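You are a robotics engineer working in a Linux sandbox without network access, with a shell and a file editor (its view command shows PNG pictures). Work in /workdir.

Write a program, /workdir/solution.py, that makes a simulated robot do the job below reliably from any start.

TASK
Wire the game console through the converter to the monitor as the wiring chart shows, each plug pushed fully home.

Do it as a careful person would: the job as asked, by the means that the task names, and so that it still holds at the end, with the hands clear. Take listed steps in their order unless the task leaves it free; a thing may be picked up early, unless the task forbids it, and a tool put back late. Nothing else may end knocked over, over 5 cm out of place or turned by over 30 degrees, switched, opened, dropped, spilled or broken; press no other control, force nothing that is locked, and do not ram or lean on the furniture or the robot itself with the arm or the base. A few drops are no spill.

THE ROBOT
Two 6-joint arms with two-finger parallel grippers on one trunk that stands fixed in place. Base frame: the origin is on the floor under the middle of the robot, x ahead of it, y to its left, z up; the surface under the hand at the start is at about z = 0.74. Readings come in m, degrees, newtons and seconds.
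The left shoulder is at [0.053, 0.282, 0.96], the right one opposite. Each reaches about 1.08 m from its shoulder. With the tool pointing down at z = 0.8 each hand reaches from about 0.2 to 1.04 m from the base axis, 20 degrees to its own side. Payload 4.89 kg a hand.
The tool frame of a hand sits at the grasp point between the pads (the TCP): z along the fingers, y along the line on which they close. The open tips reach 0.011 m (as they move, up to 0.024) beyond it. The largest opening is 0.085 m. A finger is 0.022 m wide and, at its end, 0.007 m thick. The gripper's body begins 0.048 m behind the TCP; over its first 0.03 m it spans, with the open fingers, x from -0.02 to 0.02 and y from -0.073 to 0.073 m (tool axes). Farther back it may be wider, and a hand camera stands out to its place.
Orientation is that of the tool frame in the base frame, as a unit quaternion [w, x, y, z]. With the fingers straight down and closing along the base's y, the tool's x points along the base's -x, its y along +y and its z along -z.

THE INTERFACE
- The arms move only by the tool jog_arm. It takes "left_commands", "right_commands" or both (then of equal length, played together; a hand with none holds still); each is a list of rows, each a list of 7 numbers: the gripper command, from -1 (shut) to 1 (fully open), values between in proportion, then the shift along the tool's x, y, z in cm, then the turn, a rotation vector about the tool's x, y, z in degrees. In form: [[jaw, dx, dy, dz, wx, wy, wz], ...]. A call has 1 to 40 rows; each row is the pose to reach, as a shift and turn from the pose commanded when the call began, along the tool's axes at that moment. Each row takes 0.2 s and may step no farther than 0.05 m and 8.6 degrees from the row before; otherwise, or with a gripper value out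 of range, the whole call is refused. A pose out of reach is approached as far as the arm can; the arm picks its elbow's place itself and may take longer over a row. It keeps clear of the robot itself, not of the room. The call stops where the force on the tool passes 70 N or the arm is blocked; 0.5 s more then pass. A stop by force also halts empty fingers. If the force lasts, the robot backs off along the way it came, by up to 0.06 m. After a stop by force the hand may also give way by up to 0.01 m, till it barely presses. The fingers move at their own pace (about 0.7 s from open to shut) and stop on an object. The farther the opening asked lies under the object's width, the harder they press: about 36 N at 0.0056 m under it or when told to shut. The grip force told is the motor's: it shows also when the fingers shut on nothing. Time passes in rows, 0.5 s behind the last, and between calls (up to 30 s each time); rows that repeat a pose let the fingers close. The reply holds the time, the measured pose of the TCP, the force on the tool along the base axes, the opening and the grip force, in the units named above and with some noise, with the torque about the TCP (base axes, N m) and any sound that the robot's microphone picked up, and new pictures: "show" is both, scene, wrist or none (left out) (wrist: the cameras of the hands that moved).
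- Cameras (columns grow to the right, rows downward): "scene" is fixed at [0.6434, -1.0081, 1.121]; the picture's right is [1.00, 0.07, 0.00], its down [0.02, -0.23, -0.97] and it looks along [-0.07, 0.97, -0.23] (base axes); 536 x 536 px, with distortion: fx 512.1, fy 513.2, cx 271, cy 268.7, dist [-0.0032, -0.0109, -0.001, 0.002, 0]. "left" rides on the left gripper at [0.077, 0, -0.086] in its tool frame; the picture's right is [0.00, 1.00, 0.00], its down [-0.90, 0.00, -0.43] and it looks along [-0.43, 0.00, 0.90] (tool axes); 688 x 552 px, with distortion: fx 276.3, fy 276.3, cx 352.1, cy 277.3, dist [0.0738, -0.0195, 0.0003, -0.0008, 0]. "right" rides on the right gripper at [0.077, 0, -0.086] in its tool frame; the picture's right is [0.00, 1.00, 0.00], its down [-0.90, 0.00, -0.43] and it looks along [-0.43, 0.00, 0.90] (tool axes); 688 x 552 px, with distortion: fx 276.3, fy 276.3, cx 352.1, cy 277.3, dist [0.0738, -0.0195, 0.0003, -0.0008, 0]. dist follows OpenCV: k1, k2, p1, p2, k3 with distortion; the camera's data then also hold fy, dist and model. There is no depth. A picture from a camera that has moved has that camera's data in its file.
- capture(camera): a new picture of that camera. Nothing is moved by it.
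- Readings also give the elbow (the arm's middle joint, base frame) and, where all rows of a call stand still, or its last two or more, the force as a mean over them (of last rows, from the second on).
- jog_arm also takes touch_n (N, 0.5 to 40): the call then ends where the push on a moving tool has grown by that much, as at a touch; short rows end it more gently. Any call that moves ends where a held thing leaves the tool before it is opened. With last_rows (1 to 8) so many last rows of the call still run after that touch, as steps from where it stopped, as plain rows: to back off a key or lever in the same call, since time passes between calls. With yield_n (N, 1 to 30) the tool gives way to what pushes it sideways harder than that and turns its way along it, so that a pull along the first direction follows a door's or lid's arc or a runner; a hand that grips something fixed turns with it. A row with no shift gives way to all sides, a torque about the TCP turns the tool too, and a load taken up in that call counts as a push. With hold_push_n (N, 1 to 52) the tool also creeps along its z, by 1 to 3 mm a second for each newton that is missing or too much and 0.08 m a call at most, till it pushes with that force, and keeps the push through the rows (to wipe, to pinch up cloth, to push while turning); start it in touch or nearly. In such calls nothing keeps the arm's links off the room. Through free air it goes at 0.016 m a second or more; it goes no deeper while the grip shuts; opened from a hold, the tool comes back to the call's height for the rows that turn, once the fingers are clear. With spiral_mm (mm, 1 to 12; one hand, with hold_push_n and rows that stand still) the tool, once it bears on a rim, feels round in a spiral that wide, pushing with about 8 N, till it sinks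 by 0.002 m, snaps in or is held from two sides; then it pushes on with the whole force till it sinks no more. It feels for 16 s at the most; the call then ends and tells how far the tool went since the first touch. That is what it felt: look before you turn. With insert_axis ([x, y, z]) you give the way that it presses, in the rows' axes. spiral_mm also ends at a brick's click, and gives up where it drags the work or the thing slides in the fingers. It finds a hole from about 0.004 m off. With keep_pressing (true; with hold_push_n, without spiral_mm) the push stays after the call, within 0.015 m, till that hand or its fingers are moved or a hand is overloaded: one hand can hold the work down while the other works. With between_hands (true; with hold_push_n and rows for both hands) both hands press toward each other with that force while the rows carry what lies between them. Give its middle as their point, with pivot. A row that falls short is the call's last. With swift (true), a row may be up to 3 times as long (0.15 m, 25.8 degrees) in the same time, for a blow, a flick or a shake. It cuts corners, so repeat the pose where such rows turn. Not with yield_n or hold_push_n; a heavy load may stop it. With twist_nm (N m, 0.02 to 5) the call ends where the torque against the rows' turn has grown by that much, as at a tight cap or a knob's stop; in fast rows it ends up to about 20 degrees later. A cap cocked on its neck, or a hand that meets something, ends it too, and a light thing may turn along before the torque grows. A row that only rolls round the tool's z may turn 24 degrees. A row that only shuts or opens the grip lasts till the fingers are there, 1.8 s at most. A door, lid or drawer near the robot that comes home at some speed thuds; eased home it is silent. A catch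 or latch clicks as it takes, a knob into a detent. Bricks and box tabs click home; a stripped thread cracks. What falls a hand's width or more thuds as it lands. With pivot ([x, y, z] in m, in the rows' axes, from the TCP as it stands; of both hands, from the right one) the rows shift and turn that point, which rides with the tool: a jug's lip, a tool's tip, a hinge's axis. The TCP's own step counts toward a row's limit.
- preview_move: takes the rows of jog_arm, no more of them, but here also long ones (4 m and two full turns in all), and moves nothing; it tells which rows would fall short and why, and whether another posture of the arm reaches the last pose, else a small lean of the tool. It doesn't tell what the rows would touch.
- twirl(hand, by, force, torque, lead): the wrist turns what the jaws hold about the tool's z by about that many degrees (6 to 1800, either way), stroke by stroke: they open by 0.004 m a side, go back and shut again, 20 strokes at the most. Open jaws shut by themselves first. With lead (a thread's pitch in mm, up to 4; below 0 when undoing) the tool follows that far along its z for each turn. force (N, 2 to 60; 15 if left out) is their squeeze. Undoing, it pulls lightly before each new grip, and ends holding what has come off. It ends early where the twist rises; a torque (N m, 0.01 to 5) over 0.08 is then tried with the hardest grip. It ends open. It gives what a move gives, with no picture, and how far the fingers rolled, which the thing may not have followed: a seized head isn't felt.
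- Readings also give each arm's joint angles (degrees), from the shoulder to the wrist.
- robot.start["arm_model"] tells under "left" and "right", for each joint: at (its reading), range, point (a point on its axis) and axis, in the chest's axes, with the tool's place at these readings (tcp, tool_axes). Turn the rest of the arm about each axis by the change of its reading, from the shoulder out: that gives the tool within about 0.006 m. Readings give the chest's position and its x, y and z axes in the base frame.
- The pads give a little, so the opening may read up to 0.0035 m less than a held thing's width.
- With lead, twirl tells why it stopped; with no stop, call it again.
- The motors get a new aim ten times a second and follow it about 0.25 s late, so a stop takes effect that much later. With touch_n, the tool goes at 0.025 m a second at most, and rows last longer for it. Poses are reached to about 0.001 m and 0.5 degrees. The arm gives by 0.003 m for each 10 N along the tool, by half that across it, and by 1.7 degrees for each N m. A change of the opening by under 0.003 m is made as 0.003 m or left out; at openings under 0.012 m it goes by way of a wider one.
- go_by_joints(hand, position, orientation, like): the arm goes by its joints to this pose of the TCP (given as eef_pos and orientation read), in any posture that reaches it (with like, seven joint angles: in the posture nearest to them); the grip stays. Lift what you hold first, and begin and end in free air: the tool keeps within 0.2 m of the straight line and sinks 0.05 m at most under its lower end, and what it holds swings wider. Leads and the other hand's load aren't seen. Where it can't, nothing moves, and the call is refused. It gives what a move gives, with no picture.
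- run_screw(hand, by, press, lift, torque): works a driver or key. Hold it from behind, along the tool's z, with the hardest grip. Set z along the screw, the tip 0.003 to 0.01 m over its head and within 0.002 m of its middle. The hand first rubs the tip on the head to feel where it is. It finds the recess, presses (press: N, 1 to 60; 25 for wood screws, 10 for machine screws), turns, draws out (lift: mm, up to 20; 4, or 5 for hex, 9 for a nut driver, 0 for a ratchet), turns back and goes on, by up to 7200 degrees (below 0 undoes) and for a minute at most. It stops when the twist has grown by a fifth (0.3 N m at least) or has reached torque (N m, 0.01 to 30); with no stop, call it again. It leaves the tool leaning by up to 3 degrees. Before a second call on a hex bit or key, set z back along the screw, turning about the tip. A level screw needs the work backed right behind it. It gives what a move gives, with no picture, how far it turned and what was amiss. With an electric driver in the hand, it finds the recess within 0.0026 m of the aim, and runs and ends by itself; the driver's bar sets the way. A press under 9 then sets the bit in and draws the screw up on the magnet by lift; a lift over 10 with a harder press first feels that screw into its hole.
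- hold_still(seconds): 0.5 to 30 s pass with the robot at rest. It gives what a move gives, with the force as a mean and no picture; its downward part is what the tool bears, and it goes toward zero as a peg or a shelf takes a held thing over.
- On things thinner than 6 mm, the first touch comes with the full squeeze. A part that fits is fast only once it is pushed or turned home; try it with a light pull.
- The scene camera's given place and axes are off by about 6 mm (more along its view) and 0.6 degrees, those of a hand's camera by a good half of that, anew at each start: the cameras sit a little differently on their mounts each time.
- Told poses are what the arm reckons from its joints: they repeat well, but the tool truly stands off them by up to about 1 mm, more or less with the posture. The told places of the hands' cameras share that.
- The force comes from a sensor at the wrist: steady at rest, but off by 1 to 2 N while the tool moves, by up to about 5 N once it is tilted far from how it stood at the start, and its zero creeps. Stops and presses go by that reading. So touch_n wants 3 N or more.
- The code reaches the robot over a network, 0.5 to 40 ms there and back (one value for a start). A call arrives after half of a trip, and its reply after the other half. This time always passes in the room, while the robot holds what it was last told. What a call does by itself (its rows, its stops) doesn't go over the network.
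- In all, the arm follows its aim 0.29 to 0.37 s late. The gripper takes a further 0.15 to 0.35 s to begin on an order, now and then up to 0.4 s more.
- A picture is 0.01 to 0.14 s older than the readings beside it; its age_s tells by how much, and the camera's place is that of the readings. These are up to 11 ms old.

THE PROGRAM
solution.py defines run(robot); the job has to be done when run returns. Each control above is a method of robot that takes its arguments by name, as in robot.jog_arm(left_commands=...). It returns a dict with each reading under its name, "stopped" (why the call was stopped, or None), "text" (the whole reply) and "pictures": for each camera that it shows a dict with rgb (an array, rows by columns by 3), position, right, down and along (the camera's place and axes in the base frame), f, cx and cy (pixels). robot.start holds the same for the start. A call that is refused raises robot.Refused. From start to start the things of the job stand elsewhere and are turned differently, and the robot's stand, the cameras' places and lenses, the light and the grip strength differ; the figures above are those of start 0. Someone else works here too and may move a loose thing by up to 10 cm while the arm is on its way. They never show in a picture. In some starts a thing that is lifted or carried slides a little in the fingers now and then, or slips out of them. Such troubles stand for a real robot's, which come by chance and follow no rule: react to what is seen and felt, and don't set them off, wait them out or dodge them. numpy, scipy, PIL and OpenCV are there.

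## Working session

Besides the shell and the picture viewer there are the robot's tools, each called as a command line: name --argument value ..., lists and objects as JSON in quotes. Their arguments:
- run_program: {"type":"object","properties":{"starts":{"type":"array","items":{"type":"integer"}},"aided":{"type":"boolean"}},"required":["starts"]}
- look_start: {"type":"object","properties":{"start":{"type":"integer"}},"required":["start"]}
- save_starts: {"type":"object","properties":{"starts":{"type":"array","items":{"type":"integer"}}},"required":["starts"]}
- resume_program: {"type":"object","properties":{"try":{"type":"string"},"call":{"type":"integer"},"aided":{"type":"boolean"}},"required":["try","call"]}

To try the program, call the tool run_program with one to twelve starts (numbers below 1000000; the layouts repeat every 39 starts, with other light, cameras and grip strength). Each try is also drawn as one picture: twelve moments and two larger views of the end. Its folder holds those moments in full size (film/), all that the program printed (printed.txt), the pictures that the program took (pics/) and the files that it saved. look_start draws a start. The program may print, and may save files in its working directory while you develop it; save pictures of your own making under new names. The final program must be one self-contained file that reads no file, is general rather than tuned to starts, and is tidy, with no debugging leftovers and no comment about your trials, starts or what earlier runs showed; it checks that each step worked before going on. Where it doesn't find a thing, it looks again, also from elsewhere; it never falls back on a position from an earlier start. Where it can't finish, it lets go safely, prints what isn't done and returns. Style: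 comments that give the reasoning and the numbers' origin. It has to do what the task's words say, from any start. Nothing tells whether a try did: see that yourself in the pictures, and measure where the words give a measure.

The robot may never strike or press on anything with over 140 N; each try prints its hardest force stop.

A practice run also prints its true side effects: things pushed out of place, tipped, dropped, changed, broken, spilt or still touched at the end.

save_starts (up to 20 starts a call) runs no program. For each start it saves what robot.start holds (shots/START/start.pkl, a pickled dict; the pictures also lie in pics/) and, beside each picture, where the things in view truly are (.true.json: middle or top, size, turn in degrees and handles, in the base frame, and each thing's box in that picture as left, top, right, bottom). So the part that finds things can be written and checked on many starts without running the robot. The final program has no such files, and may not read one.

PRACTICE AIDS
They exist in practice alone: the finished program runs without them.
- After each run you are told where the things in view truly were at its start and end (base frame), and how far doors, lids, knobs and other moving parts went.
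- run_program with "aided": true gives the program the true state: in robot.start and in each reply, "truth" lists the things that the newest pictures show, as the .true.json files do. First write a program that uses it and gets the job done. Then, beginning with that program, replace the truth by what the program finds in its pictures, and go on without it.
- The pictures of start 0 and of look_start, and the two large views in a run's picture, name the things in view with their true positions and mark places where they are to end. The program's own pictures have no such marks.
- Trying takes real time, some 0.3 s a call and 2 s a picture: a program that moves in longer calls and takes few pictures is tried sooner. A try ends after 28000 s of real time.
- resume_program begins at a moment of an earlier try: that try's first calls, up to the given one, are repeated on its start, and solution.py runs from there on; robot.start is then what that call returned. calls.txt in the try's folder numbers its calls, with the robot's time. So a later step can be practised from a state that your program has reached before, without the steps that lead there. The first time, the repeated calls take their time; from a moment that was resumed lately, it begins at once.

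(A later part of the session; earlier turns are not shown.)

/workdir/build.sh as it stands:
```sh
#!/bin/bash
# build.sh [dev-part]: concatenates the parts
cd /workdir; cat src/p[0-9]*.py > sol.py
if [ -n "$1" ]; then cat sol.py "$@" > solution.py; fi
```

```bash
cd /workdir; sed -n 880,1330p sol.py
```

```text
# ----------------------------------------------- ports, holds and free places

GRIP_BACK = 15.0      # the pads' middle lies this far behind a plug's front: 4 mm stay free
TIP_GAP = 3.8         # between the fingertips and the bench: they pass over a cord, 4 thick
SLACK = 10.0          # by which the fingers open wider than a plug
TRAVEL_HEIGHT = 110   # of the TCP: the fingertips pass over the devices and all cords
CARRY_HEIGHT = 100    # a little less with a plug, so that its lead is not lifted far
SURE = 0.72           # a plug's score; bends and crossings of cords reach 0.7
TRIES = 10            # for each plug; after half of them it waits until the others are done


@dataclass(frozen=True)
class Port:
    """A socket that the chart wants a plug in."""
    model: Model
    socket: Socket

    def __str__(self):
        return f'{self.model.name} {self.socket.label}'


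# Each lead's two ports, the left one first.
PORTS = {colour: [Port(model, next(s for s in model.sockets if s.label == label)) for model, label in ends]
         for colour, ends in CHART.items()}
# The stages of the work. The long sound lead lies outermost, where the loops of
# the short leads come to rest, so it goes before them. Its monitor end draws it
# onto the bench, whereas its console end alone could push it over the edge.
STAGES = [[PORTS['green'][1]],
          [PORTS['blue'][1], PORTS['blue'][0], PORTS['green'][0]],
          [PORTS['black'][1], PORTS['red'][1], PORTS['red'][0], PORTS['black'][0]]]
ORDER = [port for stage in STAGES for port in stage]


def fingertips_at(spot, heading, lean, opening, gap, roll=0.0):
    """The pose that has the middle of the fingertips over a spot and their lowest
    corner a gap above the bench. The tips are 22 by 7.5 mm."""
    pose = Pose(UP, heading, lean, roll)
    tips = at_height(spot, TABLE + gap + abs(pose.axes[2, :2]) @ [11, (opening + SLACK) / 2 + 7.5])
    return replace(pose, place=tips - tip_reach(opening) * pose.axes[:, 2])


@dataclass(frozen=True)
class Hold:
    """How a plug sits in the hand: the tool's lean with the plug level, and the
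    plug's front in the tool frame."""
    kind: Kind
    lean: float
    front: np.ndarray

    @classmethod
    def planned(cls, kind, lean):
        """Leaning pads meet a plug with a corner only, so they have to go lower."""
        plug = Plug(kind, (TABLE + kind.height / 2) * UP, 0.0)
        pose = fingertips_at(plug.point(-GRIP_BACK), 0.0, lean, kind.width, max(TIP_GAP - 0.1 * lean, 1.5))
        return cls(kind, lean, (plug.front - pose.place) @ pose.axes)

    def pose(self, plug):
        """The tool's pose that has a plug at its place in the fingers."""
        pose = Pose(plug.front, plug.heading, self.lean)
        return replace(pose, place=plug.front - pose.axes @ self.front)

    def front_at(self, pose):
        return pose.place + pose.axes @ self.front

    def points_at(self, pose, points):
        """Where points in the plug's own frame are."""
        return self.front_at(pose) + points @ turn('ZYX', [pose.heading, self.lean - pose.lean, pose.roll]).T

    def parts_at(self, pose):
        return [self.points_at(pose, part) for part in self.kind.parts()]

    def slip(self, view, pose):
        """How much further ahead than it should the body's front edge lies in a picture.
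        The end of a dark tip is an edge too, so the nearer of two counts for more."""
        kind, steps = self.kind, np.arange(-12, 12.1, 0.25)
        body = -np.log(view.rgb.mean(2) + 12) if kind.colour == 'black' else view.colours[kind.colour]
        lines = self.points_at(pose, lattice(steps, [-1.5, 0, 1.5], [kind.height / 2]))
        profile = sample(body, view.project(lines)).reshape(len(steps), -1).mean(1)
        fall = -4 * ndimage.gaussian_filter1d(profile, 3, order=1)   # for each mm; an edge gives 0.2 or more
        return steps[np.argmax(fall * (1 - abs(steps) / 16))] if fall.max() > 0.15 else np.inf


@dataclass(frozen=True)
class Pinch:
    """A spot where the fingers can take hold of a lead just to move it."""
    part: str
    place: np.ndarray
    heading: float
    width: float
    gap: float       # under the fingertips; thin parts want them right on the bench
    play: float      # how far the hand may roll with both pads still on it
    penalty: float   # the body follows the fingers best


class Clutter:
    """Maps of the bench round a plug, with a pixel for each square millimetre:
    one of its own lead, and one of the other cords and plugs."""
    SPAN = 150
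    UNSEEN = 0.04   # cords cover about this share of the bench

    def __init__(self, plug, view, hidden, neighbours):
        self.plug, kind = plug, plug.kind
        left, forward = np.meshgrid(*[np.arange(-self.SPAN, self.SPAN + 1.0)] * 2, indexing='ij')
        ground = plug.point(forward, left) + (3 - kind.height / 2) * UP
        tip = plug.point(*lattice([0, kind.tip], [-kind.mouth[0] / 2, kind.mouth[0] / 2]).T)
        body = grown(view.cover([*plug.parts(), tip]), 4)
        behind = abs(left) < 6 + 0.5 * (-forward - kind.length)
        self.own = view.resample(view.colours[kind.colour] * ~hidden, ground)
        self.others = self.UNSEEN * (1 - view.resample(view.clear.astype(np.float32), ground))
        for colour, share in view.colours.items():
            own = colour == kind.colour
            itself = body & (own or colour == 'black')   # its shadow and tip can look black
            share = cv2.morphologyEx(share * ~(hidden | itself), cv2.MORPH_OPEN, disc(1))
            self.others += (view.resample(share, ground) > 0.5) & ~(behind & own)
        for other in neighbours:   # plugs stand three times as high as cords
            length, tip, width = other.kind.length, other.kind.tip, other.kind.width
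            corners = other.point([-length, tip, tip, -length], np.array([1, 1, -1, -1]) * width / 2)
            cv2.fillConvexPoly(self.others, self.cells(corners).round().astype(np.int32), 3.0)

    def cells(self, points):
        return ((points - self.plug.front) @ turn('z', self.plug.heading))[..., :2] + self.SPAN

    def within(self, middle, heading, length, width):
        """The square millimetres of other leads in a rectangle."""
        grid = lattice(np.arange(-length / 2, length / 2), np.arange(-width / 2, width / 2), [0])
        return sample(self.others, self.cells(middle + grid @ turn('z', heading).T), self.UNSEEN).sum()

    def under_fingers(self, middle, heading, width, margin=0):
        """Each finger is 22 by 7 mm; a millimetre or two are added all round."""
        return self.within(middle, heading, 26 + 2 * margin, width + SLACK + 16 + 2 * margin)

    def round_plug(self, plug, margin=0):
        """What lies under or over a plug."""
        kind = plug.kind
        return self.within(plug.point((kind.tip - kind.length - 8) / 2), plug.heading,
                           kind.tip + kind.length + 8 + 2 * margin, kind.width + 2 * margin)

    def round_grip(self, plug, margin=0):
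        """The same and, at a third of the weight, what the fingers would pass over."""
        return (self.round_plug(plug, margin)
                + self.under_fingers(plug.point(-GRIP_BACK), plug.heading, plug.kind.width, margin) / 3)

    @property
    def crowding(self):
        """Over 1 with a few millimetres of cord under the plug, or a cord all along under a finger."""
        return self.round_grip(self.plug) / 13

    def free_shifts(self):
        """The shifts that the plug could be given, the best first: they end clear of other
        leads, cross few on the way, and are short. A cord follows a pull, but not a push."""
        options = []
        for distance, angle in lattice([20, 35, 50, 70, 95, 120, 150], range(-180, 180, 15)):
            shift = distance * ahead(self.plug.heading + angle)
            *way, goal = (self.plug.shifted(share * shift) for share in (0.25, 0.5, 0.75, 1))
            cost = self.round_grip(goal, 6) + np.mean([self.round_plug(plug) for plug in way])
            options.append((cost + distance * (1.1 if abs(angle) > 110 else 0.6), shift))
        return [shift for _, shift in sorted(options, key=lambda option: option[0])]

    def pinches(self):
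        """The plug's body, sleeve and tip, and spots along its cord as far as that can be followed."""
        plug, kind = self.plug, self.plug.kind
        place, heading = plug.point(-kind.length - 14), plug.heading
        spots = [Pinch('body', plug.point(-GRIP_BACK), heading, kind.width, TIP_GAP, 15 if kind.round else 8, 0),
                 Pinch('sleeve', place, heading, 6.5, 0, 15, 20),
                 Pinch('tip', plug.point(13), heading, kind.mouth[0], 0, 8, 30)]
        for step in range(1, 8):
            headings = heading + np.arange(-30, 31, 3) * (2 if step == 1 else 1)   # it kinks at the sleeve
            lines = place - np.linspace(4, 14, 6)[:, None, None] * np.array([ahead(h) for h in headings])
            shares = sample(self.own, self.cells(lines)).mean(0)
            if shares.max() < 0.5:
                break
            heading = np.average(headings, weights=np.maximum(shares - 0.8 * shares.max(), 0))
            place = place - 10 * ahead(heading)
            if step >= 2:
                spots.append(Pinch('near cord' if step < 5 else 'far cord', place, heading, 4, 0, 8, 30 + 8 * step))
        return spots


# -------------------------------------------------------------- the workplace

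class Workplace:
    """The arms and the devices: where these stand, and how the arms get about among them."""

    def __init__(self, robot):
        self.arms = [Arm(robot, 'right'), Arm(robot, 'left')]   # the right one is nearer the work
        self.arm = None         # the one at work; the other is parked
        self.devices = {}
        self.seated = set()     # ports that hold their plug
        self.spared = set()     # those of them that the hand keeps away from

    # -- getting about

    def obstacles(self):
        things = list(self.devices.values())
        if CONVERTER in self.devices:
            things.append(replace(self.devices[CONVERTER], model=WALL))
        # A push on the first 40 mm of its cord prises a plug out of its socket.
        return things + [self.seated_plug(port).solid(40) for port in self.spared if port.model in self.devices]

    def room(self, pose, opening, *more, but=None):
        """The least distance between the hand and an obstacle."""
        points = pose.place + hand_points(round(opening)) @ pose.axes.T
        things = [thing for thing in [*self.obstacles(), *more] if thing.model is not but]
        return min((thing.distance(points).min() for thing in things), default=np.inf)

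    def other(self, arm):
        return self.arms[1 - self.arms.index(arm)]

    def reaches(self, arm, *poses):
        """Whether an arm gets to poses with its links (60 mm in radius) clear of
        the obstacles, and with the berth that the robot gives its other arm."""
        for pose in poses:
            points = arm.skeleton(arm.unwrapped(pose))
            if (points is None or any(thing.distance(points).min() < 65 for thing in self.obstacles())
                    or spatial.distance.cdist([*points, pose.place], self.other(arm).parked_points).min() < 200):
                return False
        return True

    def go(self, arm, pose, opening=None, height=TRAVEL_HEIGHT, **options):
        """Go up, over and down to a pose, as low as the obstacles allow."""
        pose, widest = arm.unwrapped(pose), max(arm.opening, opening or 0)
        if len(self.devices) < len(MODELS):
            height = 270   # over the tallest, wherever it stands
        for level, bulge in lattice([height, height + 50, height + 100, 290], [0, 80, 160]):
            start, end = (arm.within_reach(p.at_least(level)) for p in (arm.aim, pose))
            middle = arm.eased(start.towards(end, 0.5), bulge)
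            way = [p.towards(middle, share) for p in (start, end) for share in np.linspace(0, 1, 8)]
            # The arm may stand right at a limit, so its first steps are not held to the usual play.
            if all(self.room(p, widest) > 8 for p in way) and self.reaches(arm, *way[2:]):
                break
        else:
            raise Setback('there is no clear way for the arm')
        if arm.aim.place[2] < TABLE + 80:   # straight out from among the cords, with the fingers as they are
            arm.move(arm.aim.at_least(85), **options)
            if arm.reply['stopped']:
                return False
        return arm.move(start, *([middle] if bulge else []), end, pose, opening=opening, **options)

    def travel(self, pose, opening):
        if not self.go(self.arm, pose, opening):
            raise Setback('the hand did not arrive')

    def park(self, arm):
        if not self.go(arm, arm.parked, FULL_OPENING):
            raise Setback('an arm did not get out of the way')

    def use(self, arm):
        if arm is not self.arm:
            self.park(self.other(arm))
            self.arm = arm

    def look_from(self, pose):
        """A picture with open fingers from a pose, or from as near it as an arm gets."""
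        for arm in self.arms:
            for near in (arm.eased(pose, shift) for shift in (0, 40, 80)):
                if self.room(near, FULL_OPENING) > 15 and self.reaches(arm, near):
                    self.use(arm)
                    self.travel(near, FULL_OPENING)
                    return arm.look()
        return None

    # -- the devices

    def taken(self):
        return {model: [port.socket for port in self.seated if port.model is model] for model in MODELS}

    def seated_plug(self, port):
        device = self.devices[port.model]
        return Plug(port.socket.kind, device.mouth(port.socket), device.heading)

    def behind_devices(self, view, but=None):
        """Mask of the pixels that the known devices fill."""
        mask = np.zeros(view.shape, bool)
        for device in (device for model, device in self.devices.items() if model is not but):
            mask |= device.hides(view)
        return mask

    def spot_devices(self, view):
        """Add the missing devices that a picture shows. Half a front matches about as well
        one socket further on, or on another device. So a partly hidden one counts only once
        the others are known, and only if there is room in the picture on both sides of it."""
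        facing = self.arm.pose.heading
        while len(self.devices) < len(MODELS):
            missing = [model for model in MODELS if model not in self.devices]
            found = search_devices(view, self.behind_devices(view), missing, view.place + 300 * ahead(facing),
                                   420, facing + np.arange(-60, 61, 2), self.taken())
            for device in sorted(found.values(), key=lambda d: -d.score):
                inside = device.point(np.arange(-70, 71, 10), 30, 10)
                framed = view.frames(device.point(np.array([-160, 160]), SOCKET_HEIGHT))
                if (device.score > 0.86 and device.shown > (0.45 if framed and len(missing) == 1 else 0.85)
                        and all(other.distance(inside).min() > 0 for other in self.devices.values())):
                    self.devices[device.model] = device
            if len(self.devices) + len(missing) == len(MODELS):
                return

    def find_devices(self):
        """Look over the bench until each device's front has been seen. The hands
        start above the work, so the search starts between them."""
        self.devices = {model: device for model, device in self.devices.items() if device.score > 0}
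        middle = at_height(sum(arm.first_pose.place for arm in self.arms) / 2, TABLE + 270)
        for swing, aside, back in ((0, 0, 60), (0, -150, 60), (0, 150, 60), (-35, 0, 60), (35, 0, 60),
                                   (0, 0, -60), (-35, -150, 0), (35, 150, 0), (0, 0, 160)):
            missing = [model for model in MODELS if model not in self.devices]
            if not missing:
                return
            pose = Pose(middle, 20 + swing, 25).moved(-back, aside)
            if self.devices:   # the devices stand in a row, some 220 mm apart
                known = self.devices.get(CONVERTER) or next(iter(self.devices.values()))
                along = 220 * (MODELS.index(missing[0]) - MODELS.index(known.model))
                pose = Pose(known.point(along, 270, -120), known.heading + swing, 25).moved(-back, aside / 2)
            view = self.look_from(pose)
            if view is not None:
                self.spot_devices(view)
        if len(self.devices) < len(MODELS):
            raise Setback('a device is not in sight')

    def refit(self, view, model, held=()):
        """Update a device's place from a close picture. If it is not there, its
        score becomes 0, and it is looked for afresh before the next step."""
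        hidden = self.behind_devices(view, model) | grown(view.cover(held), 5)
        device = fit_device(view, hidden, self.devices[model], self.taken()[model])
        if device.score < 0.8 and model is CONVERTER:   # it is screwed down, so the picture is at fault
            return True
        if device.score < 0.8:
            device = search_devices(view, hidden, [model], device.origin, 130,
                                    device.heading + np.arange(-30, 31, 2), self.taken())[model]
            if device.score < 0.88 or device.shown < 0.45:
                device = replace(self.devices[model], score=0.0)
        self.devices[model] = device
        return device.score > 0


# --------------------------------------------------------- handling the leads

class Handling(Workplace):
    """The loose plugs: finding them, freeing them, taking them up and laying them down."""

    def __init__(self, robot):
        super().__init__(robot)
        self.loose = []         # plugs seen lying on the bench
        self.duds = []          # places where the fingers found no plug
        self.pinched = {port: [] for port in ORDER}   # the parts by which each plug has been fetched

    # -- the loose plugs

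    def bench(self):
        return replace(self.devices[CONVERTER], model=BENCH)

    def hidden(self, view):
        """Where devices and the plugs in them stand in a picture."""
        plugs = view.cover([part for port in self.seated for part in self.seated_plug(port).parts()])
        return self.behind_devices(view) | grown(plugs, 3)

    def note_plugs(self, view):
        """Replace what is known of loose plugs by what a picture shows."""
        hidden = self.hidden(view)
        sure = (view.clear & ~hidden).astype(np.float32)
        seen = find_plugs(view, hidden, self.bench())
        kept = [plug for plug in self.loose if sample(sure, view.project(plug.parts()[0])).mean() < 0.9]
        self.loose = distinct(seen + kept)
        return seen

    def forget(self, plug):
        self.loose = [p for p in self.loose
                      if p.kind is not plug.kind or np.linalg.norm(p.middle - plug.middle) > plug.kind.width]

    def needed(self, kind):
        return sum(port.socket.kind is kind and port not in self.seated for port in ORDER)

    def candidates(self, kind):
        """The loose plugs of a kind: the likeliest ones, as many as are still needed.
        A raised bend of cord can pass for a plug until the fingers have tried it."""
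        def doubt(plug):
            return 0.15 * sum(np.linalg.norm(plug.middle - dud) < 25 for dud in self.duds) - plug.score

        return sorted((plug for plug in self.loose if plug.kind is kind), key=doubt)[:self.needed(kind)]

    def survey(self, kinds):
        """Look over the bench before the devices until the plugs of these kinds are clear."""
        row = self.devices[CONVERTER]
        for along, out, height, swing in ((0, 150, 270, 0), (190, 110, 210, 0), (-170, 110, 210, 0),
                                          (140, 230, 200, 20), (-120, 230, 200, -20),
                                          (260, 40, 250, -30), (-260, 120, 230, 50)):
            if all(sum(plug.score > SURE for plug in self.candidates(kind)) == self.needed(kind) for kind in kinds):
                return
            view = self.look_from(Pose(row.point(along, height, -out), row.heading + swing, 10))
            if view is not None:
                self.note_plugs(view)

    def plug_for(self, port):
        """The loose plug meant for a port. Of two like plugs, the one on the left, seen
        from the cord, goes to the left socket, so that the lead does not cross itself."""
        plugs = self.candidates(port.socket.kind)
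        if len(plugs) == 2:
            pointing = bearing(ahead(plugs[0].heading) + ahead(plugs[1].heading))
            plugs.sort(key=lambda plug: -plug.front @ ahead(pointing + 90))
            return plugs[PORTS[port.socket.kind.colour].index(port)]
        return plugs[0] if plugs else None

    def buries(self, port, plug):
        """How surely a loose plug would come to lie under the plug in a port or its cord."""
        device = self.devices[port.model]
        aside, _, depth = (plug.middle - device.mouth(port.socket)) @ device.axes.T
        return ramp(abs(aside), 65, 40) * ramp(-depth, 200, 100)

    # -- taking a plug

    def plan(self, plug, port, margin=2.0):
        """An arm and a hold that suit both the plug and its socket, or None. A lean
        lengthens the reach, but leaves less of the pads on the plug."""
        for leans in ((0, 10, 20), (30,)):
            for arm, lean in itertools.product(self.arms, leans):
                hold = Hold.planned(plug.kind, lean)
                grasp, home = hold.pose(plug), hold.pose(self.seated_plug(port))
                if (self.room(grasp, plug.kind.width + SLACK) > margin
                        and self.reaches(arm, home.moved(8), grasp, grasp.moved(up=60))):
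                    return arm, hold
        return None

    def inspect(self, plug, arms):
        """Look closely at a plug from above and behind, with the fingers set to take it."""
        opening, grasp = plug.kind.width + SLACK, Hold.planned(plug.kind, 0).pose(plug)
        for left, arm, lean, up, forward in itertools.product((0, 40, -40, 80, -80), arms, (0, 15),
                                                              (65, 90, 130), (35, 10, 60, -15)):
            pose = replace(grasp, lean=lean).moved(forward, left, up)
            if self.room(pose, opening) > 8 and self.reaches(arm, pose):
                self.use(arm)
                self.travel(pose, opening)
                return arm.look()
        raise Setback('the hand cannot get above the plug')

    def clutter(self, plug, view):
        neighbours = [p for kind in KINDS for p in self.candidates(kind) if p.score > SURE and p is not plug]
        return Clutter(plug, view, self.hidden(view), neighbours)

    def hangs(self, plug, within):
        """Whether a plug's cord goes over the bench's edge within some distance."""
        return self.bench().distance(at_height(plug.point(-within), TABLE)) > 1

    def suits(self, plug, port):
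        """Whether a plug would lie well on the bench, and where the hand gets at it."""
        ends = plug.point(np.array([plug.kind.tip + 5, -plug.kind.length - 12]))
        around = at_height(plug.middle, TABLE) + 35 * np.array([ahead(a) for a in range(0, 360, 45)])
        return (self.bench().distance(around).max() < 1 and not self.hangs(plug, 140)
                and all(device.distance(ends).min() > 5 for device in self.devices.values())
                and self.plan(plug, port, 6) is not None)

    def pinch_poses(self, clutter, port):
        """The arms and poses that can pinch a lead, the best first, each with the pinch. Fingers
```

```bash
cd /workdir; sed -n 1330,1836p sol.py
```

```text
        """The arms and poses that can pinch a lead, the best first, each with the pinch. Fingers
        that lean, roll or stand askew to the lead get closer to a device. A part that has been
        pinched before, evidently to no avail, makes way for the others."""
        options = []
        for pinch, lean, skew, roll in itertools.product(clutter.pinches(), (0, 15, -15, 30, -30),
                                                         (0, 30, -30, 45, -45), (0, 8, -8, 15, -15)):
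            if abs(roll) > pinch.play or skew and pinch.width > 8:   # wide parts want the pads square
                continue
            width = pinch.width + 0.25 * abs(skew)
            cost = pinch.penalty + abs(lean) + abs(skew) + 2.5 * abs(roll)
            cost += clutter.under_fingers(pinch.place, pinch.heading + skew, width) * (1 if pinch.gap else 3)
            cost += 60 * self.pinched[port].count(pinch.part)
            headings = pinch.heading + skew + np.array([0, 180])
            for (number, arm), heading in itertools.product(enumerate(self.arms), headings):
                pose = fingertips_at(pinch.place + 0.2 * lean * ahead(heading), heading, lean, width,
                                     max(pinch.gap - 0.1 * abs(lean) - 0.3 * abs(roll), 0), roll)
                options.append((cost + 15 * number, arm, pose, replace(pinch, width=width)))
        for _, arm, pose, pinch in sorted(options, key=lambda option: option[0]):
            if (self.room(pose, pinch.width + SLACK, clutter.plug.solid()) > 1
                    and self.reaches(arm, pose, pose.moved(up=60))):
                yield arm, pose, pinch

    def plan_fetch(self, clutter, port):
        """The arm, the pose, the pinch and the shift that bring a plug out from
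        among other leads or from beside a device, or None."""
        pinches = list(itertools.islice(self.pinch_poses(clutter, port), 12))
        shifts = (shift for shift in clutter.free_shifts() if self.suits(clutter.plug.shifted(shift), port))
        awkward = not self.suits(clutter.plug, port)
        for shift in itertools.islice(shifts, 12):
            further = shift * (1 + 20 / np.linalg.norm(shift))   # the cord will pull it back a little
            goals = [further, shift] if awkward and self.suits(clutter.plug.shifted(further), port) else [shift]
            for goal, (arm, pose, pinch) in itertools.product(goals, pinches):
                way = [replace(pose, place=pose.place + share * goal) for share in (1.0, 0.3, 0.6)]
                if all(self.room(p, pinch.width + SLACK) > 0 for p in way) and self.reaches(arm, way[0]):
                    return arm, pose, pinch, goal
        return None

    def take(self, pose, width):
        """Bring the fingers down round something of this width, and shut them.
        Returns False if they landed on something."""
        arm = self.arm
        self.travel(pose.moved(up=16), width + SLACK)
        pose = arm.near(pose)
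        arm.move(pose, step=4, touch_n=7)
        if np.linalg.norm(arm.pose.place - pose.place) > 3:
            arm.move(arm.aim.moved(up=60))
            return False
        arm.grip(0)
        return True

    def fetch(self, plug, port, arm, pose, pinch, shift):
        """Pinch a lead, lift it over the cords that lie about, and put it down a shift away."""
        self.use(arm)
        self.pinched[port].append(pinch.part)
        if not self.take(pose, pinch.width):
            return
        low = arm.aim
        if arm.opening > 1.5:
            arm.move(low.moved(up=10), replace(low, place=low.place + shift + 10 * UP), step=10, touch_n=7)
            arm.move(replace(arm.aim, place=at_height(arm.aim.place, low.place[2])), step=4, touch_n=6)
            self.forget(plug)
            self.loose.append(plug.shifted((arm.aim.place - low.place) * [1, 1, 0]))
        self.let_go(max(pinch.width, arm.opening))

    def approach(self, port):
        """Find the plug for a port and, if cords or a device are in the way of the fingers,
        fetch it to a free place. A lead that mostly hangs over the edge, with only the friction
        of its plugs to hold it, is drawn in too. Returns the clutter round the plug and the hold."""
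        self.survey([port.socket.kind])
        fetches = 0
        for _ in range(9):
            known = self.plug_for(port)
            if known is None:
                raise Setback('its plug is not in sight')
            plan = self.plan(known, port)
            view = self.inspect(known, plan[:1] if plan else self.arms)
            self.forget(known)
            plug = next(filter(known.resembles, self.note_plugs(view)), None)
            if plug is None:
                continue
            plan, clutter = self.plan(plug, port), self.clutter(plug, view)
            worth = 2 if self.hangs(plug, 100) else min(clutter.crowding - 1, 3)   # how many fetches at most
            fetch = self.plan_fetch(clutter, port) if not plan or fetches < worth else None
            if fetch:
                self.fetch(plug, port, *fetch)
                fetches += 1
            elif not plan:
                raise Setback('the hand cannot get at its plug')
            elif plan[0] is self.arm:
                if clutter.crowding < 2:
                    self.pinched[port].clear()
                return clutter, plan[1]
        raise Setback('its plug does not come to lie free')

    def holds(self, kind):
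        """The pads give by up to a millimetre; a cord caught with the plug adds more than two."""
        return -2.5 < self.arm.opening - kind.width < 1.5

    def press_flat(self, kind, grips):
        """Its stiff cord can hold a plug tilted. Pressed onto the bench, it turns in the pads from 8 N on
        and lies flat at 22 N. If the fingertips meet the bench first, a flat plug can be gripped again
        higher up; a round one would be squeezed out."""
        arm = self.arm
        grasp, level = arm.aim, arm.pose.place[2]
        for remaining in reversed(range(grips)):
            arm.move(arm.aim.moved(up=-18), step=2, touch_n=25)
            sunk = level - arm.pose.place[2]
            if sunk < 1.5 or not remaining:
                return
            grasp = grasp.moved(up=1.5 * sunk)
            arm.grip(kind.width + SLACK)
            arm.move(grasp)
            arm.grip(0)

    def pick(self, port, regrip):
        """Grip the plug for a port where it lies, if allowed several times over. Returns the hold."""
        clutter, hold = self.approach(port)
        arm, plug, kind = self.arm, clutter.plug, hold.kind
        if not self.take(hold.pose(plug), kind.width):
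            raise Setback('the fingers did not get down round the plug')
        gripped = arm.pose.place
        self.forget(plug)
        if not kind.round and abs(arm.opening - kind.height) < 1.5:
            # A tight bend in its cord stands a flat plug on edge, so the bend is undone.
            bend = clutter.pinches()[-1].heading - plug.heading
            self.lay_down(hold, port, replace(arm.aim, heading=arm.aim.heading + np.copysign(max(abs(bend), 90), bend)))
            raise Setback('the plug stood on edge')
        # A folded arm is too stiff for the press: it would bounce on the bench.
        if arm.opening > kind.width / 2 and clutter.crowding < 1 and arm.reach(arm.pose) > 350:
            self.press_flat(kind, 4 if regrip and not kind.round else 1)
            gripped = at_height(gripped, arm.pose.place[2])
        if not self.holds(kind):
            self.let_go(kind.width)
            self.duds.append(plug.middle)
            self.loose.append(plug)
            raise Setback('the fingers did not close on the plug')
        # The pads centre the plug; along its length it stays where it lay, and the bench sets its height.
        return replace(hold, front=(plug.front - gripped) @ arm.pose.axes * [1, 0, 1])

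    def ease_off(self):
        """Take back a push, so that the hand does not spring forward."""
        if self.arm.load > 6:
            self.arm.move(self.arm.aim.moved(-GIVE * (self.arm.load - 3)))

    def let_go(self, width):
        self.ease_off()
        self.arm.grip(width + SLACK)
        self.arm.move(self.arm.aim.moved(-3, 0, 60), step=20)

    def lay_down(self, hold, port, taken):
        """Lay a held plug on a free spot, turned as in the pose that it was taken in, so that
        its cord is not left twisted. All the way back, it could push its lead off the bench."""
        arm, kind = self.arm, hold.kind
        if arm.opening > 2:
            poses = (replace(taken, place=at_height(arm.aim.towards(taken, share).place, taken.place[2] + 70))
                     for share in (0.35, 0.6, 0.8))
            poses = (p for p in poses if self.room(p, kind.width) > 20 and self.reaches(arm, p))
            above = next(poses, taken.moved(up=70))
            with contextlib.suppress(Setback):
                self.go(arm, above, height=CARRY_HEIGHT, touch_n=10)
            view = arm.look()
            below = Plug(kind, at_height(hold.front_at(arm.pose), TABLE + kind.height / 2), arm.pose.heading, 1.0)
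            places = (below.shifted(shift) for shift in self.clutter(below, view).free_shifts())
            plug = next((p for p in places if self.suits(p, port) and self.reaches(arm, hold.pose(p))), below)
            grasp = hold.pose(plug)
            with contextlib.suppress(Setback):
                self.go(arm, grasp.moved(up=25), height=CARRY_HEIGHT, touch_n=10)
            arm.move(replace(arm.aim, place=at_height(arm.aim.place, grasp.place[2])), step=4, touch_n=6)
            self.loose.append(plug)
        self.let_go(kind.width)


# -------------------------------------------------------------------- the job

class Wiring(Handling):
    """Puts each plug into its socket, and checks them all."""

    def __init__(self, robot):
        super().__init__(robot)
        self.tries = dict.fromkeys(ORDER, 0)    # how often each port's plug has been gone for
        self.doubts = dict.fromkeys(ORDER, 0)   # how often each has been seen to again

    # -- getting at the monitor's sockets

    def access(self, monitor):
        """How far the converter stands from the hand and the cord at the
        monitor's nearest socket."""
        socket = monitor.model.sockets[0]
        home = Hold.planned(socket.kind, 0).pose(Plug(socket.kind, monitor.mouth(socket), monitor.heading))
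        hand = hand_points(round(socket.kind.width + SLACK)) @ home.axes.T
        cord = monitor.point(socket.offset - 4, SOCKET_HEIGHT, np.arange(-80, 0, 10))
        points = np.vstack([home.place + hand, home.moved(-socket.kind.tip - 12).place + hand, cord])
        return self.devices[CONVERTER].distance(points).min()

    def slide_path(self):
        """The shortest slide of the monitor to its right that frees its sockets. On
        the way it is turned into line as far as two fingers can, 0.3 degrees a mm."""
        converter, depth = self.devices[CONVERTER], MONITOR.boxes[0][3]
        path = [self.devices[MONITOR]]
        while self.access(path[-1]) < 12 and len(path) < 30:
            last = path[-1]
            middle = last.point(5, 0, depth / 2)
            for angle in (np.clip(wrap(converter.heading - last.heading), -1.5, 1.5), 0):
                heading = last.heading + angle
                step = replace(last, origin=middle - depth / 2 * ahead(heading), heading=heading)
                if converter.distance(step.point(np.arange(-114, 115, 4), 0)).min() > 4:
                    break
            path.append(step)
        return path

    def slide_poses(self, path, arm, opening, depth, roll):
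        """The poses that push the monitor along a path, as far as an arm can, with both fingertips
        against the side of its base at a depth behind the front. The first pose is 12 mm short
        of it. The lean keeps the hand off the screen, and a roll lengthens the reach."""
        lean = 18
        skew = np.degrees(np.arctan(np.sin(np.radians(lean)) * np.tan(np.radians(roll))))   # both tips touch

        def against(monitor, gap):
            pose = Pose(UP, monitor.heading - 90 - skew, lean, roll)
            tips = monitor.point(-114 - gap, 40, depth)
            return replace(pose, place=tips - pose.axes @ [-11, 0, tip_reach(opening)])

        def clear(pose):
            return self.room(pose, opening, but=MONITOR) > 4 and self.reaches(arm, pose)

        start = against(path[0], 12)
        if self.room(start, opening) > 4 and clear(start) and clear(start.moved(up=70)):
            return [start, *itertools.takewhile(clear, (against(monitor, -3) for monitor in path))]
        return []

    def plan_slide(self, path):
        """The arm, the opening and the poses that push the monitor furthest along a path."""
        plans = []
        for (depth, opening), roll, arm in itertools.product(((62, 70), (75, 70), (70, 40), (80, 40)),
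                                                             (0, 10, 20, 30), self.arms):
            poses = self.slide_poses(path, arm, opening, depth, roll)
            plans.append((arm, opening, poses))
            if len(poses) > len(path):
                break
        return max(plans, key=lambda plan: len(plan[2]))

    def make_room(self):
        """Where the monitor stands behind the converter, slide it out sideways."""
        for _ in range(4):
            if self.access(self.devices[MONITOR]) > 3:
                return
            path = self.slide_path()
            arm, opening, poses = self.plan_slide(path)
            if len(poses) < 3:
                self.devices[MONITOR].score = 0.0   # it may have been seen amiss
                raise Setback('the hand cannot get beside the monitor')
            self.use(arm)
            self.travel(poses[0].moved(up=70), opening)
            if arm.move(arm.near(poses[0]), step=10, touch_n=8):
                arm.move(*map(arm.near, poses[1:]), step=4, touch_n=38)
            # The fingertips tell how far the monitor has come; a picture then tells it exactly.
            self.devices[MONITOR] = path[np.argmin([np.linalg.norm(p.place - arm.pose.place) for p in poses[1:]])]
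            arm.move(arm.aim.moved(-15), arm.aim.moved(-15, 0, 80))
            view = self.look_from(Pose(self.devices[MONITOR].point(0, 200, -130), path[-1].heading, 20))
            if view is None or not self.refit(view, MONITOR):
                raise Setback('the monitor is not where it was pushed to')
            self.note_plugs(view)

    # -- plugging it in

    def offset(self, view, signs, parts):
        """How well a level plug matches its expected outline in a picture, and by
        how much it seems to lie further ahead and further left."""
        score, shift = match_outline(view, signs, parts, 14)
        middle = parts[0].mean(0)
        seen = view.on_level(view.project(middle) + shift, middle[2])
        return score, *((seen - middle) @ turn('z', bearing(middle - parts[1].mean(0))))[:2]

    def free_cord(self):
        """Draw out a taut cord. One that runs round a device's foot gives at 10 to 14 N, half of what
        shifts the device. The plug is first turned into line, or the pull would prise it from the pads."""
        arm = self.arm
        in_line = arm.unwrapped(replace(arm.aim, heading=bearing(-arm.force)))
        for length in (70, 40):
            way = [arm.aim.towards(in_line, share) for share in (0.3, 0.6, 1)] + [in_line.moved(length)]
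            if all(self.room(p, arm.opening) > 8 for p in way) and self.reaches(arm, *way):
                if arm.move(in_line, touch_n=8):
                    arm.move(way[-1], touch_n=16 - min(np.linalg.norm(arm.force), 10))
                return

    def carry(self, kind, pose):
        """Carry a plug, stopping where its cord pulls."""
        for attempt in range(3):
            if attempt and np.linalg.norm(self.arm.force[:2]) > 2:
                self.free_cord()
            arrived = self.go(self.arm, pose, height=CARRY_HEIGHT, touch_n=7 + 2 * attempt)
            if not self.holds(kind):
                raise Setback('the plug slipped in the fingers')
            if arrived:
                return
        raise Setback('the cord is caught')

    def aim_at(self, hold, port):
        """Carry the plug to above and before its socket, look at both, and return
        the pose that has it home."""
        arm, kind = self.arm, hold.kind
        for _ in range(3):
            home = hold.pose(self.seated_plug(port))
            self.carry(kind, replace(home, lean=max(home.lean, 12)).moved(-kind.tip - 22, 0, 45))
            view = arm.look()
            if abs(hold.slip(view, arm.pose)) > 4:   # the picture tells it to 3 mm, which the socket forgives
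                raise Setback('the plug slipped in the fingers')
            if not self.refit(view, port.model, hold.parts_at(arm.pose)):
                raise Setback('the device is no longer there')
            if port.model is MONITOR and self.access(self.devices[MONITOR]) < 1:
                raise Setback('the converter is in the way')
            seen = hold.pose(self.seated_plug(port))
            if np.linalg.norm(seen.place - home.place) < 15:
                return arm.near(seen)
        raise Setback('the device does not stay put')

    def miss(self, hold, port):
        """How far the held plug stands ahead of, to the left of and above its home."""
        home = self.seated_plug(port)
        return (hold.front_at(self.arm.pose) - home.front) @ turn('z', home.heading)

    def feel_round(self, hold, port, home):
        """Let a tip that has met the front find the socket. Returns the pose that has it home."""
        arm = self.arm
        self.ease_off()
        inward = ahead(home.heading) @ arm.aim.axes
        arm.jog([arm.aim] * 5, mends=0, hold_push_n=12, spiral_mm=4, insert_axis=inward.tolist())
        forward, left, up = self.miss(hold, port)
        if 'sank' in str(arm.reply['stopped']):
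            return home.moved(0, left, up)
        if forward < 2 - hold.kind.tip:
            raise Setback('the plug did not find the socket')
        return home   # it was in the socket all along

    def push(self, home):
        """Push with some 25 N: the aim lies 8 mm beyond home for the arm's give, and
        leans by the degree that the wrist yields. Returns whether the plug snapped in."""
        snaps = self.arm.snaps
        self.arm.move(replace(home, lean=home.lean + 1).moved(8), step=1.5, touch_n=25)
        return self.arm.snaps > snaps

    def jab(self, drop):
        """A plug that rubs in its socket shoves the monitor along, which slides
        at 15 N. A quick push lets the monitor's mass hold against it."""
        arm, snaps = self.arm, self.arm.snaps
        self.ease_off()
        arm.move(arm.aim.moved(-1, 0, -drop))
        arm.move(arm.aim.moved(14))
        return arm.snaps > snaps

    def insert(self, hold, port, home):
        """Put the tip into the socket, which forgives 1.5 mm, and push the plug home."""
        arm, tip, snaps = self.arm, hold.kind.tip, self.arm.snaps
        if not arm.move(home.moved(-tip - 11, 0, 8), home.moved(-tip - 6), step=20):
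            raise Setback('something is in the way before the socket')
        arm.move(home.moved(4.5 - tip), step=1.5)
        # At this depth a tip that has met the front bears 11 to 16 N. A full push often slips a wide
        # tip in from there, but not the thin jack, and it would shove the light monitor along.
        if arm.snaps == snaps and arm.load < (9 if hold.kind is JACK else 11 if port.model is MONITOR else np.inf):
            self.push(home)
        if arm.snaps == snaps and self.miss(hold, port)[0] < 3 - tip:
            self.push(self.feel_round(hold, port, home))
        if not (arm.snaps > snaps or self.jab(0) or self.jab(3)):
            raise Setback('the plug did not go home')

    def draw_out(self, kind):
        self.ease_off()
        self.arm.move(self.arm.aim.moved(-kind.tip - 20), step=4)

    def connect(self, port):
        """Take a port's plug and put it in. If that fails, the plug is laid back on the bench."""
        hold = self.pick(port, regrip=self.tries[port] % 2 == 0)   # each try differs from the one before
        taken, home = self.arm.aim, None
        try:
            home = self.aim_at(hold, port)
            self.insert(hold, port, home)
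        except Setback:
            if home:
                self.draw_out(hold.kind)
            self.lay_down(hold, port, taken)
            raise
        device, shoved = self.devices[port.model], self.miss(hold, port)[0]
        if shoved > 3:
            device.origin = device.point(0, 0, shoved)
        self.let_go(hold.kind.width)
        self.seated.add(port)

    # -- checking

    def see_to(self, port, gap):
        """Grip a doubtful plug, which may stand a gap short of home, and push it. If
        that did not help the time before, take it out, to be put in afresh."""
        plug, kind = self.seated_plug(port), port.socket.kind
        plan = self.plan(plug, port, margin=-1)
        self.doubts[port] += 1
        if not plan:
            raise Setback('the hand cannot get at a doubtful plug')
        arm, hold = plan
        self.use(arm)
        # Further back than on the bench, or the pads would meet the front; and lower, as the plug may droop.
        home = arm.unwrapped(hold.pose(plug).moved(-2, 0, -5))
        self.travel(home.moved(-gap, 0, 40), kind.width + 2 * SLACK)
        arm.move(arm.near(home).moved(-gap), step=8, touch_n=6)
        arm.grip(0)
        if not self.holds(kind):
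            if arm.opening < kind.width:
                self.seated.remove(port)
        elif self.doubts[port] == 2:
            self.seated.remove(port)
            self.draw_out(kind)
            return self.lay_down(hold, port, home.moved(-110, 0, -SOCKET_HEIGHT))
        else:
            self.push(arm.near(home))
        return self.let_go(kind.width)

    def check(self):
        """Look at each device's sockets and see to the plugs in them that are not home, or not
        known to be. A plug pops as it comes loose; if the pictures do not account for the pops,
        all are pushed. Returns whether all was well."""
        gaps, doubtful = {}, []
        for model in MODELS:
            device = self.devices[model]
            view = self.look_from(Pose(device.point(0, 130, -55), device.heading, 10))
            if view is None or not self.refit(view, model):
                raise Setback(f'the {model.name} is no longer there')
            for port in (port for port in ORDER if port.model is model):
                kind, parts, known = port.socket.kind, self.seated_plug(port).parts(), port in self.seated
                signs = dark_evidence(view, parts[0]) if kind.colour == 'black' else evidence(view, kind.colour)
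                score, forward, left = self.offset(view, signs, parts)
                if score < (0.3 if known else 0.7) or forward < -kind.tip - 2:
                    continue
                gaps[port] = max(-forward, 0)
                # A plug that droops seems to stand up to 2 mm short, so a push counts for more than the picture.
                home = score > 0.6 and (-2.5 if self.doubts[port] else -1.5) < forward < 3 and abs(left) < 2
                if not known or not home and self.doubts[port] < 3:
                    doubtful.append(port)
        gone = self.seated - gaps.keys()
        self.spared = self.seated = set(gaps)
        if sum(arm.pops for arm in self.arms) > len(gone) + len(doubtful):
            doubtful = list(gaps)
        for arm in self.arms:
            arm.pops = 0
        for port in doubtful:
            self.see_to(port, gaps[port])
        return not doubtful and not gone

    # -- the whole

    def next_port(self):
        """Of the earliest stage, the port whose cord buries the fewest other plugs. A plug that
        lies right before another socket joins that one's stage; one that keeps failing waits."""
        tries = self.tries
        plugs = {port: self.plug_for(port) for port in ORDER if port not in self.seated and tries[port] < TRIES}
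        stage = {port: number for number, ports in enumerate(STAGES) for port in ports}
        buried = {(above, below): self.buries(above, plugs[below])
                  for above, below in itertools.permutations(plugs, 2) if plugs[below]}
        for above, below in 2 * [pair for pair, share in buried.items() if share > 0.9]:
            stage[below] = min(stage[below], stage[above])

        def rank(port):
            covered = sum(share for (above, _), share in buried.items() if above is port)
            return tries[port] >= TRIES / 2, stage[port], covered + 0.03 * ORDER.index(port) + 0.1 * tries[port]

        return min(plugs, default=None, key=rank)

    def work(self):
        """Returns True once a last look has shown every plug home."""
        others, unsure = 0, False   # setbacks that were not about one plug; whether to check the sockets
        for _ in range(2 * TRIES * len(ORDER)):
            port, self.spared = None, self.seated
            try:
                self.find_devices()
                self.make_room()
                if unsure or len(self.seated) == len(ORDER) or any(arm.pops for arm in self.arms):
                    unsure = False
                    if self.check() and len(self.seated) == len(ORDER):
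                        return True
                    continue
                if not any(self.tries.values()):
                    self.survey(KINDS)
                port = self.next_port()
                if port is None:
                    break
                if self.tries[port] >= TRIES / 2:   # the only way to it may lead past other plugs
                    self.spared = set()
                self.tries[port] += 1
                self.connect(port)
            except Setback as setback:
                print(f'{port or "Setback"}: {setback}')
                unsure = self.tries.get(port, 0) > 1   # a plug that keeps failing may be stuck in its socket
                others += port is None
                if others == TRIES:
                    break
        return False


def run(robot):
    """Do the job, draw the hand back, and tell what is left undone."""
    job = Wiring(robot)
    done = job.work()
    with contextlib.suppress(Setback):
        job.park(job.arm or job.arms[0])
    missing = [str(port) for port in ORDER if port not in job.seated]
    if missing:
        print('Not done: no plug in', ', '.join(missing))
    elif not done:
        print('Not done: the last check of the plugs')
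```

```bash
cd /workdir; ./build.sh && cp sol.py solution.py && python -m py_compile solution.py && grep -nE "open\(|imwrite|pickle|truth|\.save\(" solution.py; md5sum solution.py; cp -r src src_final1
```

```text
298fd6d4ee1f72ee3662dd8e10e2b6f4  solution.py
```

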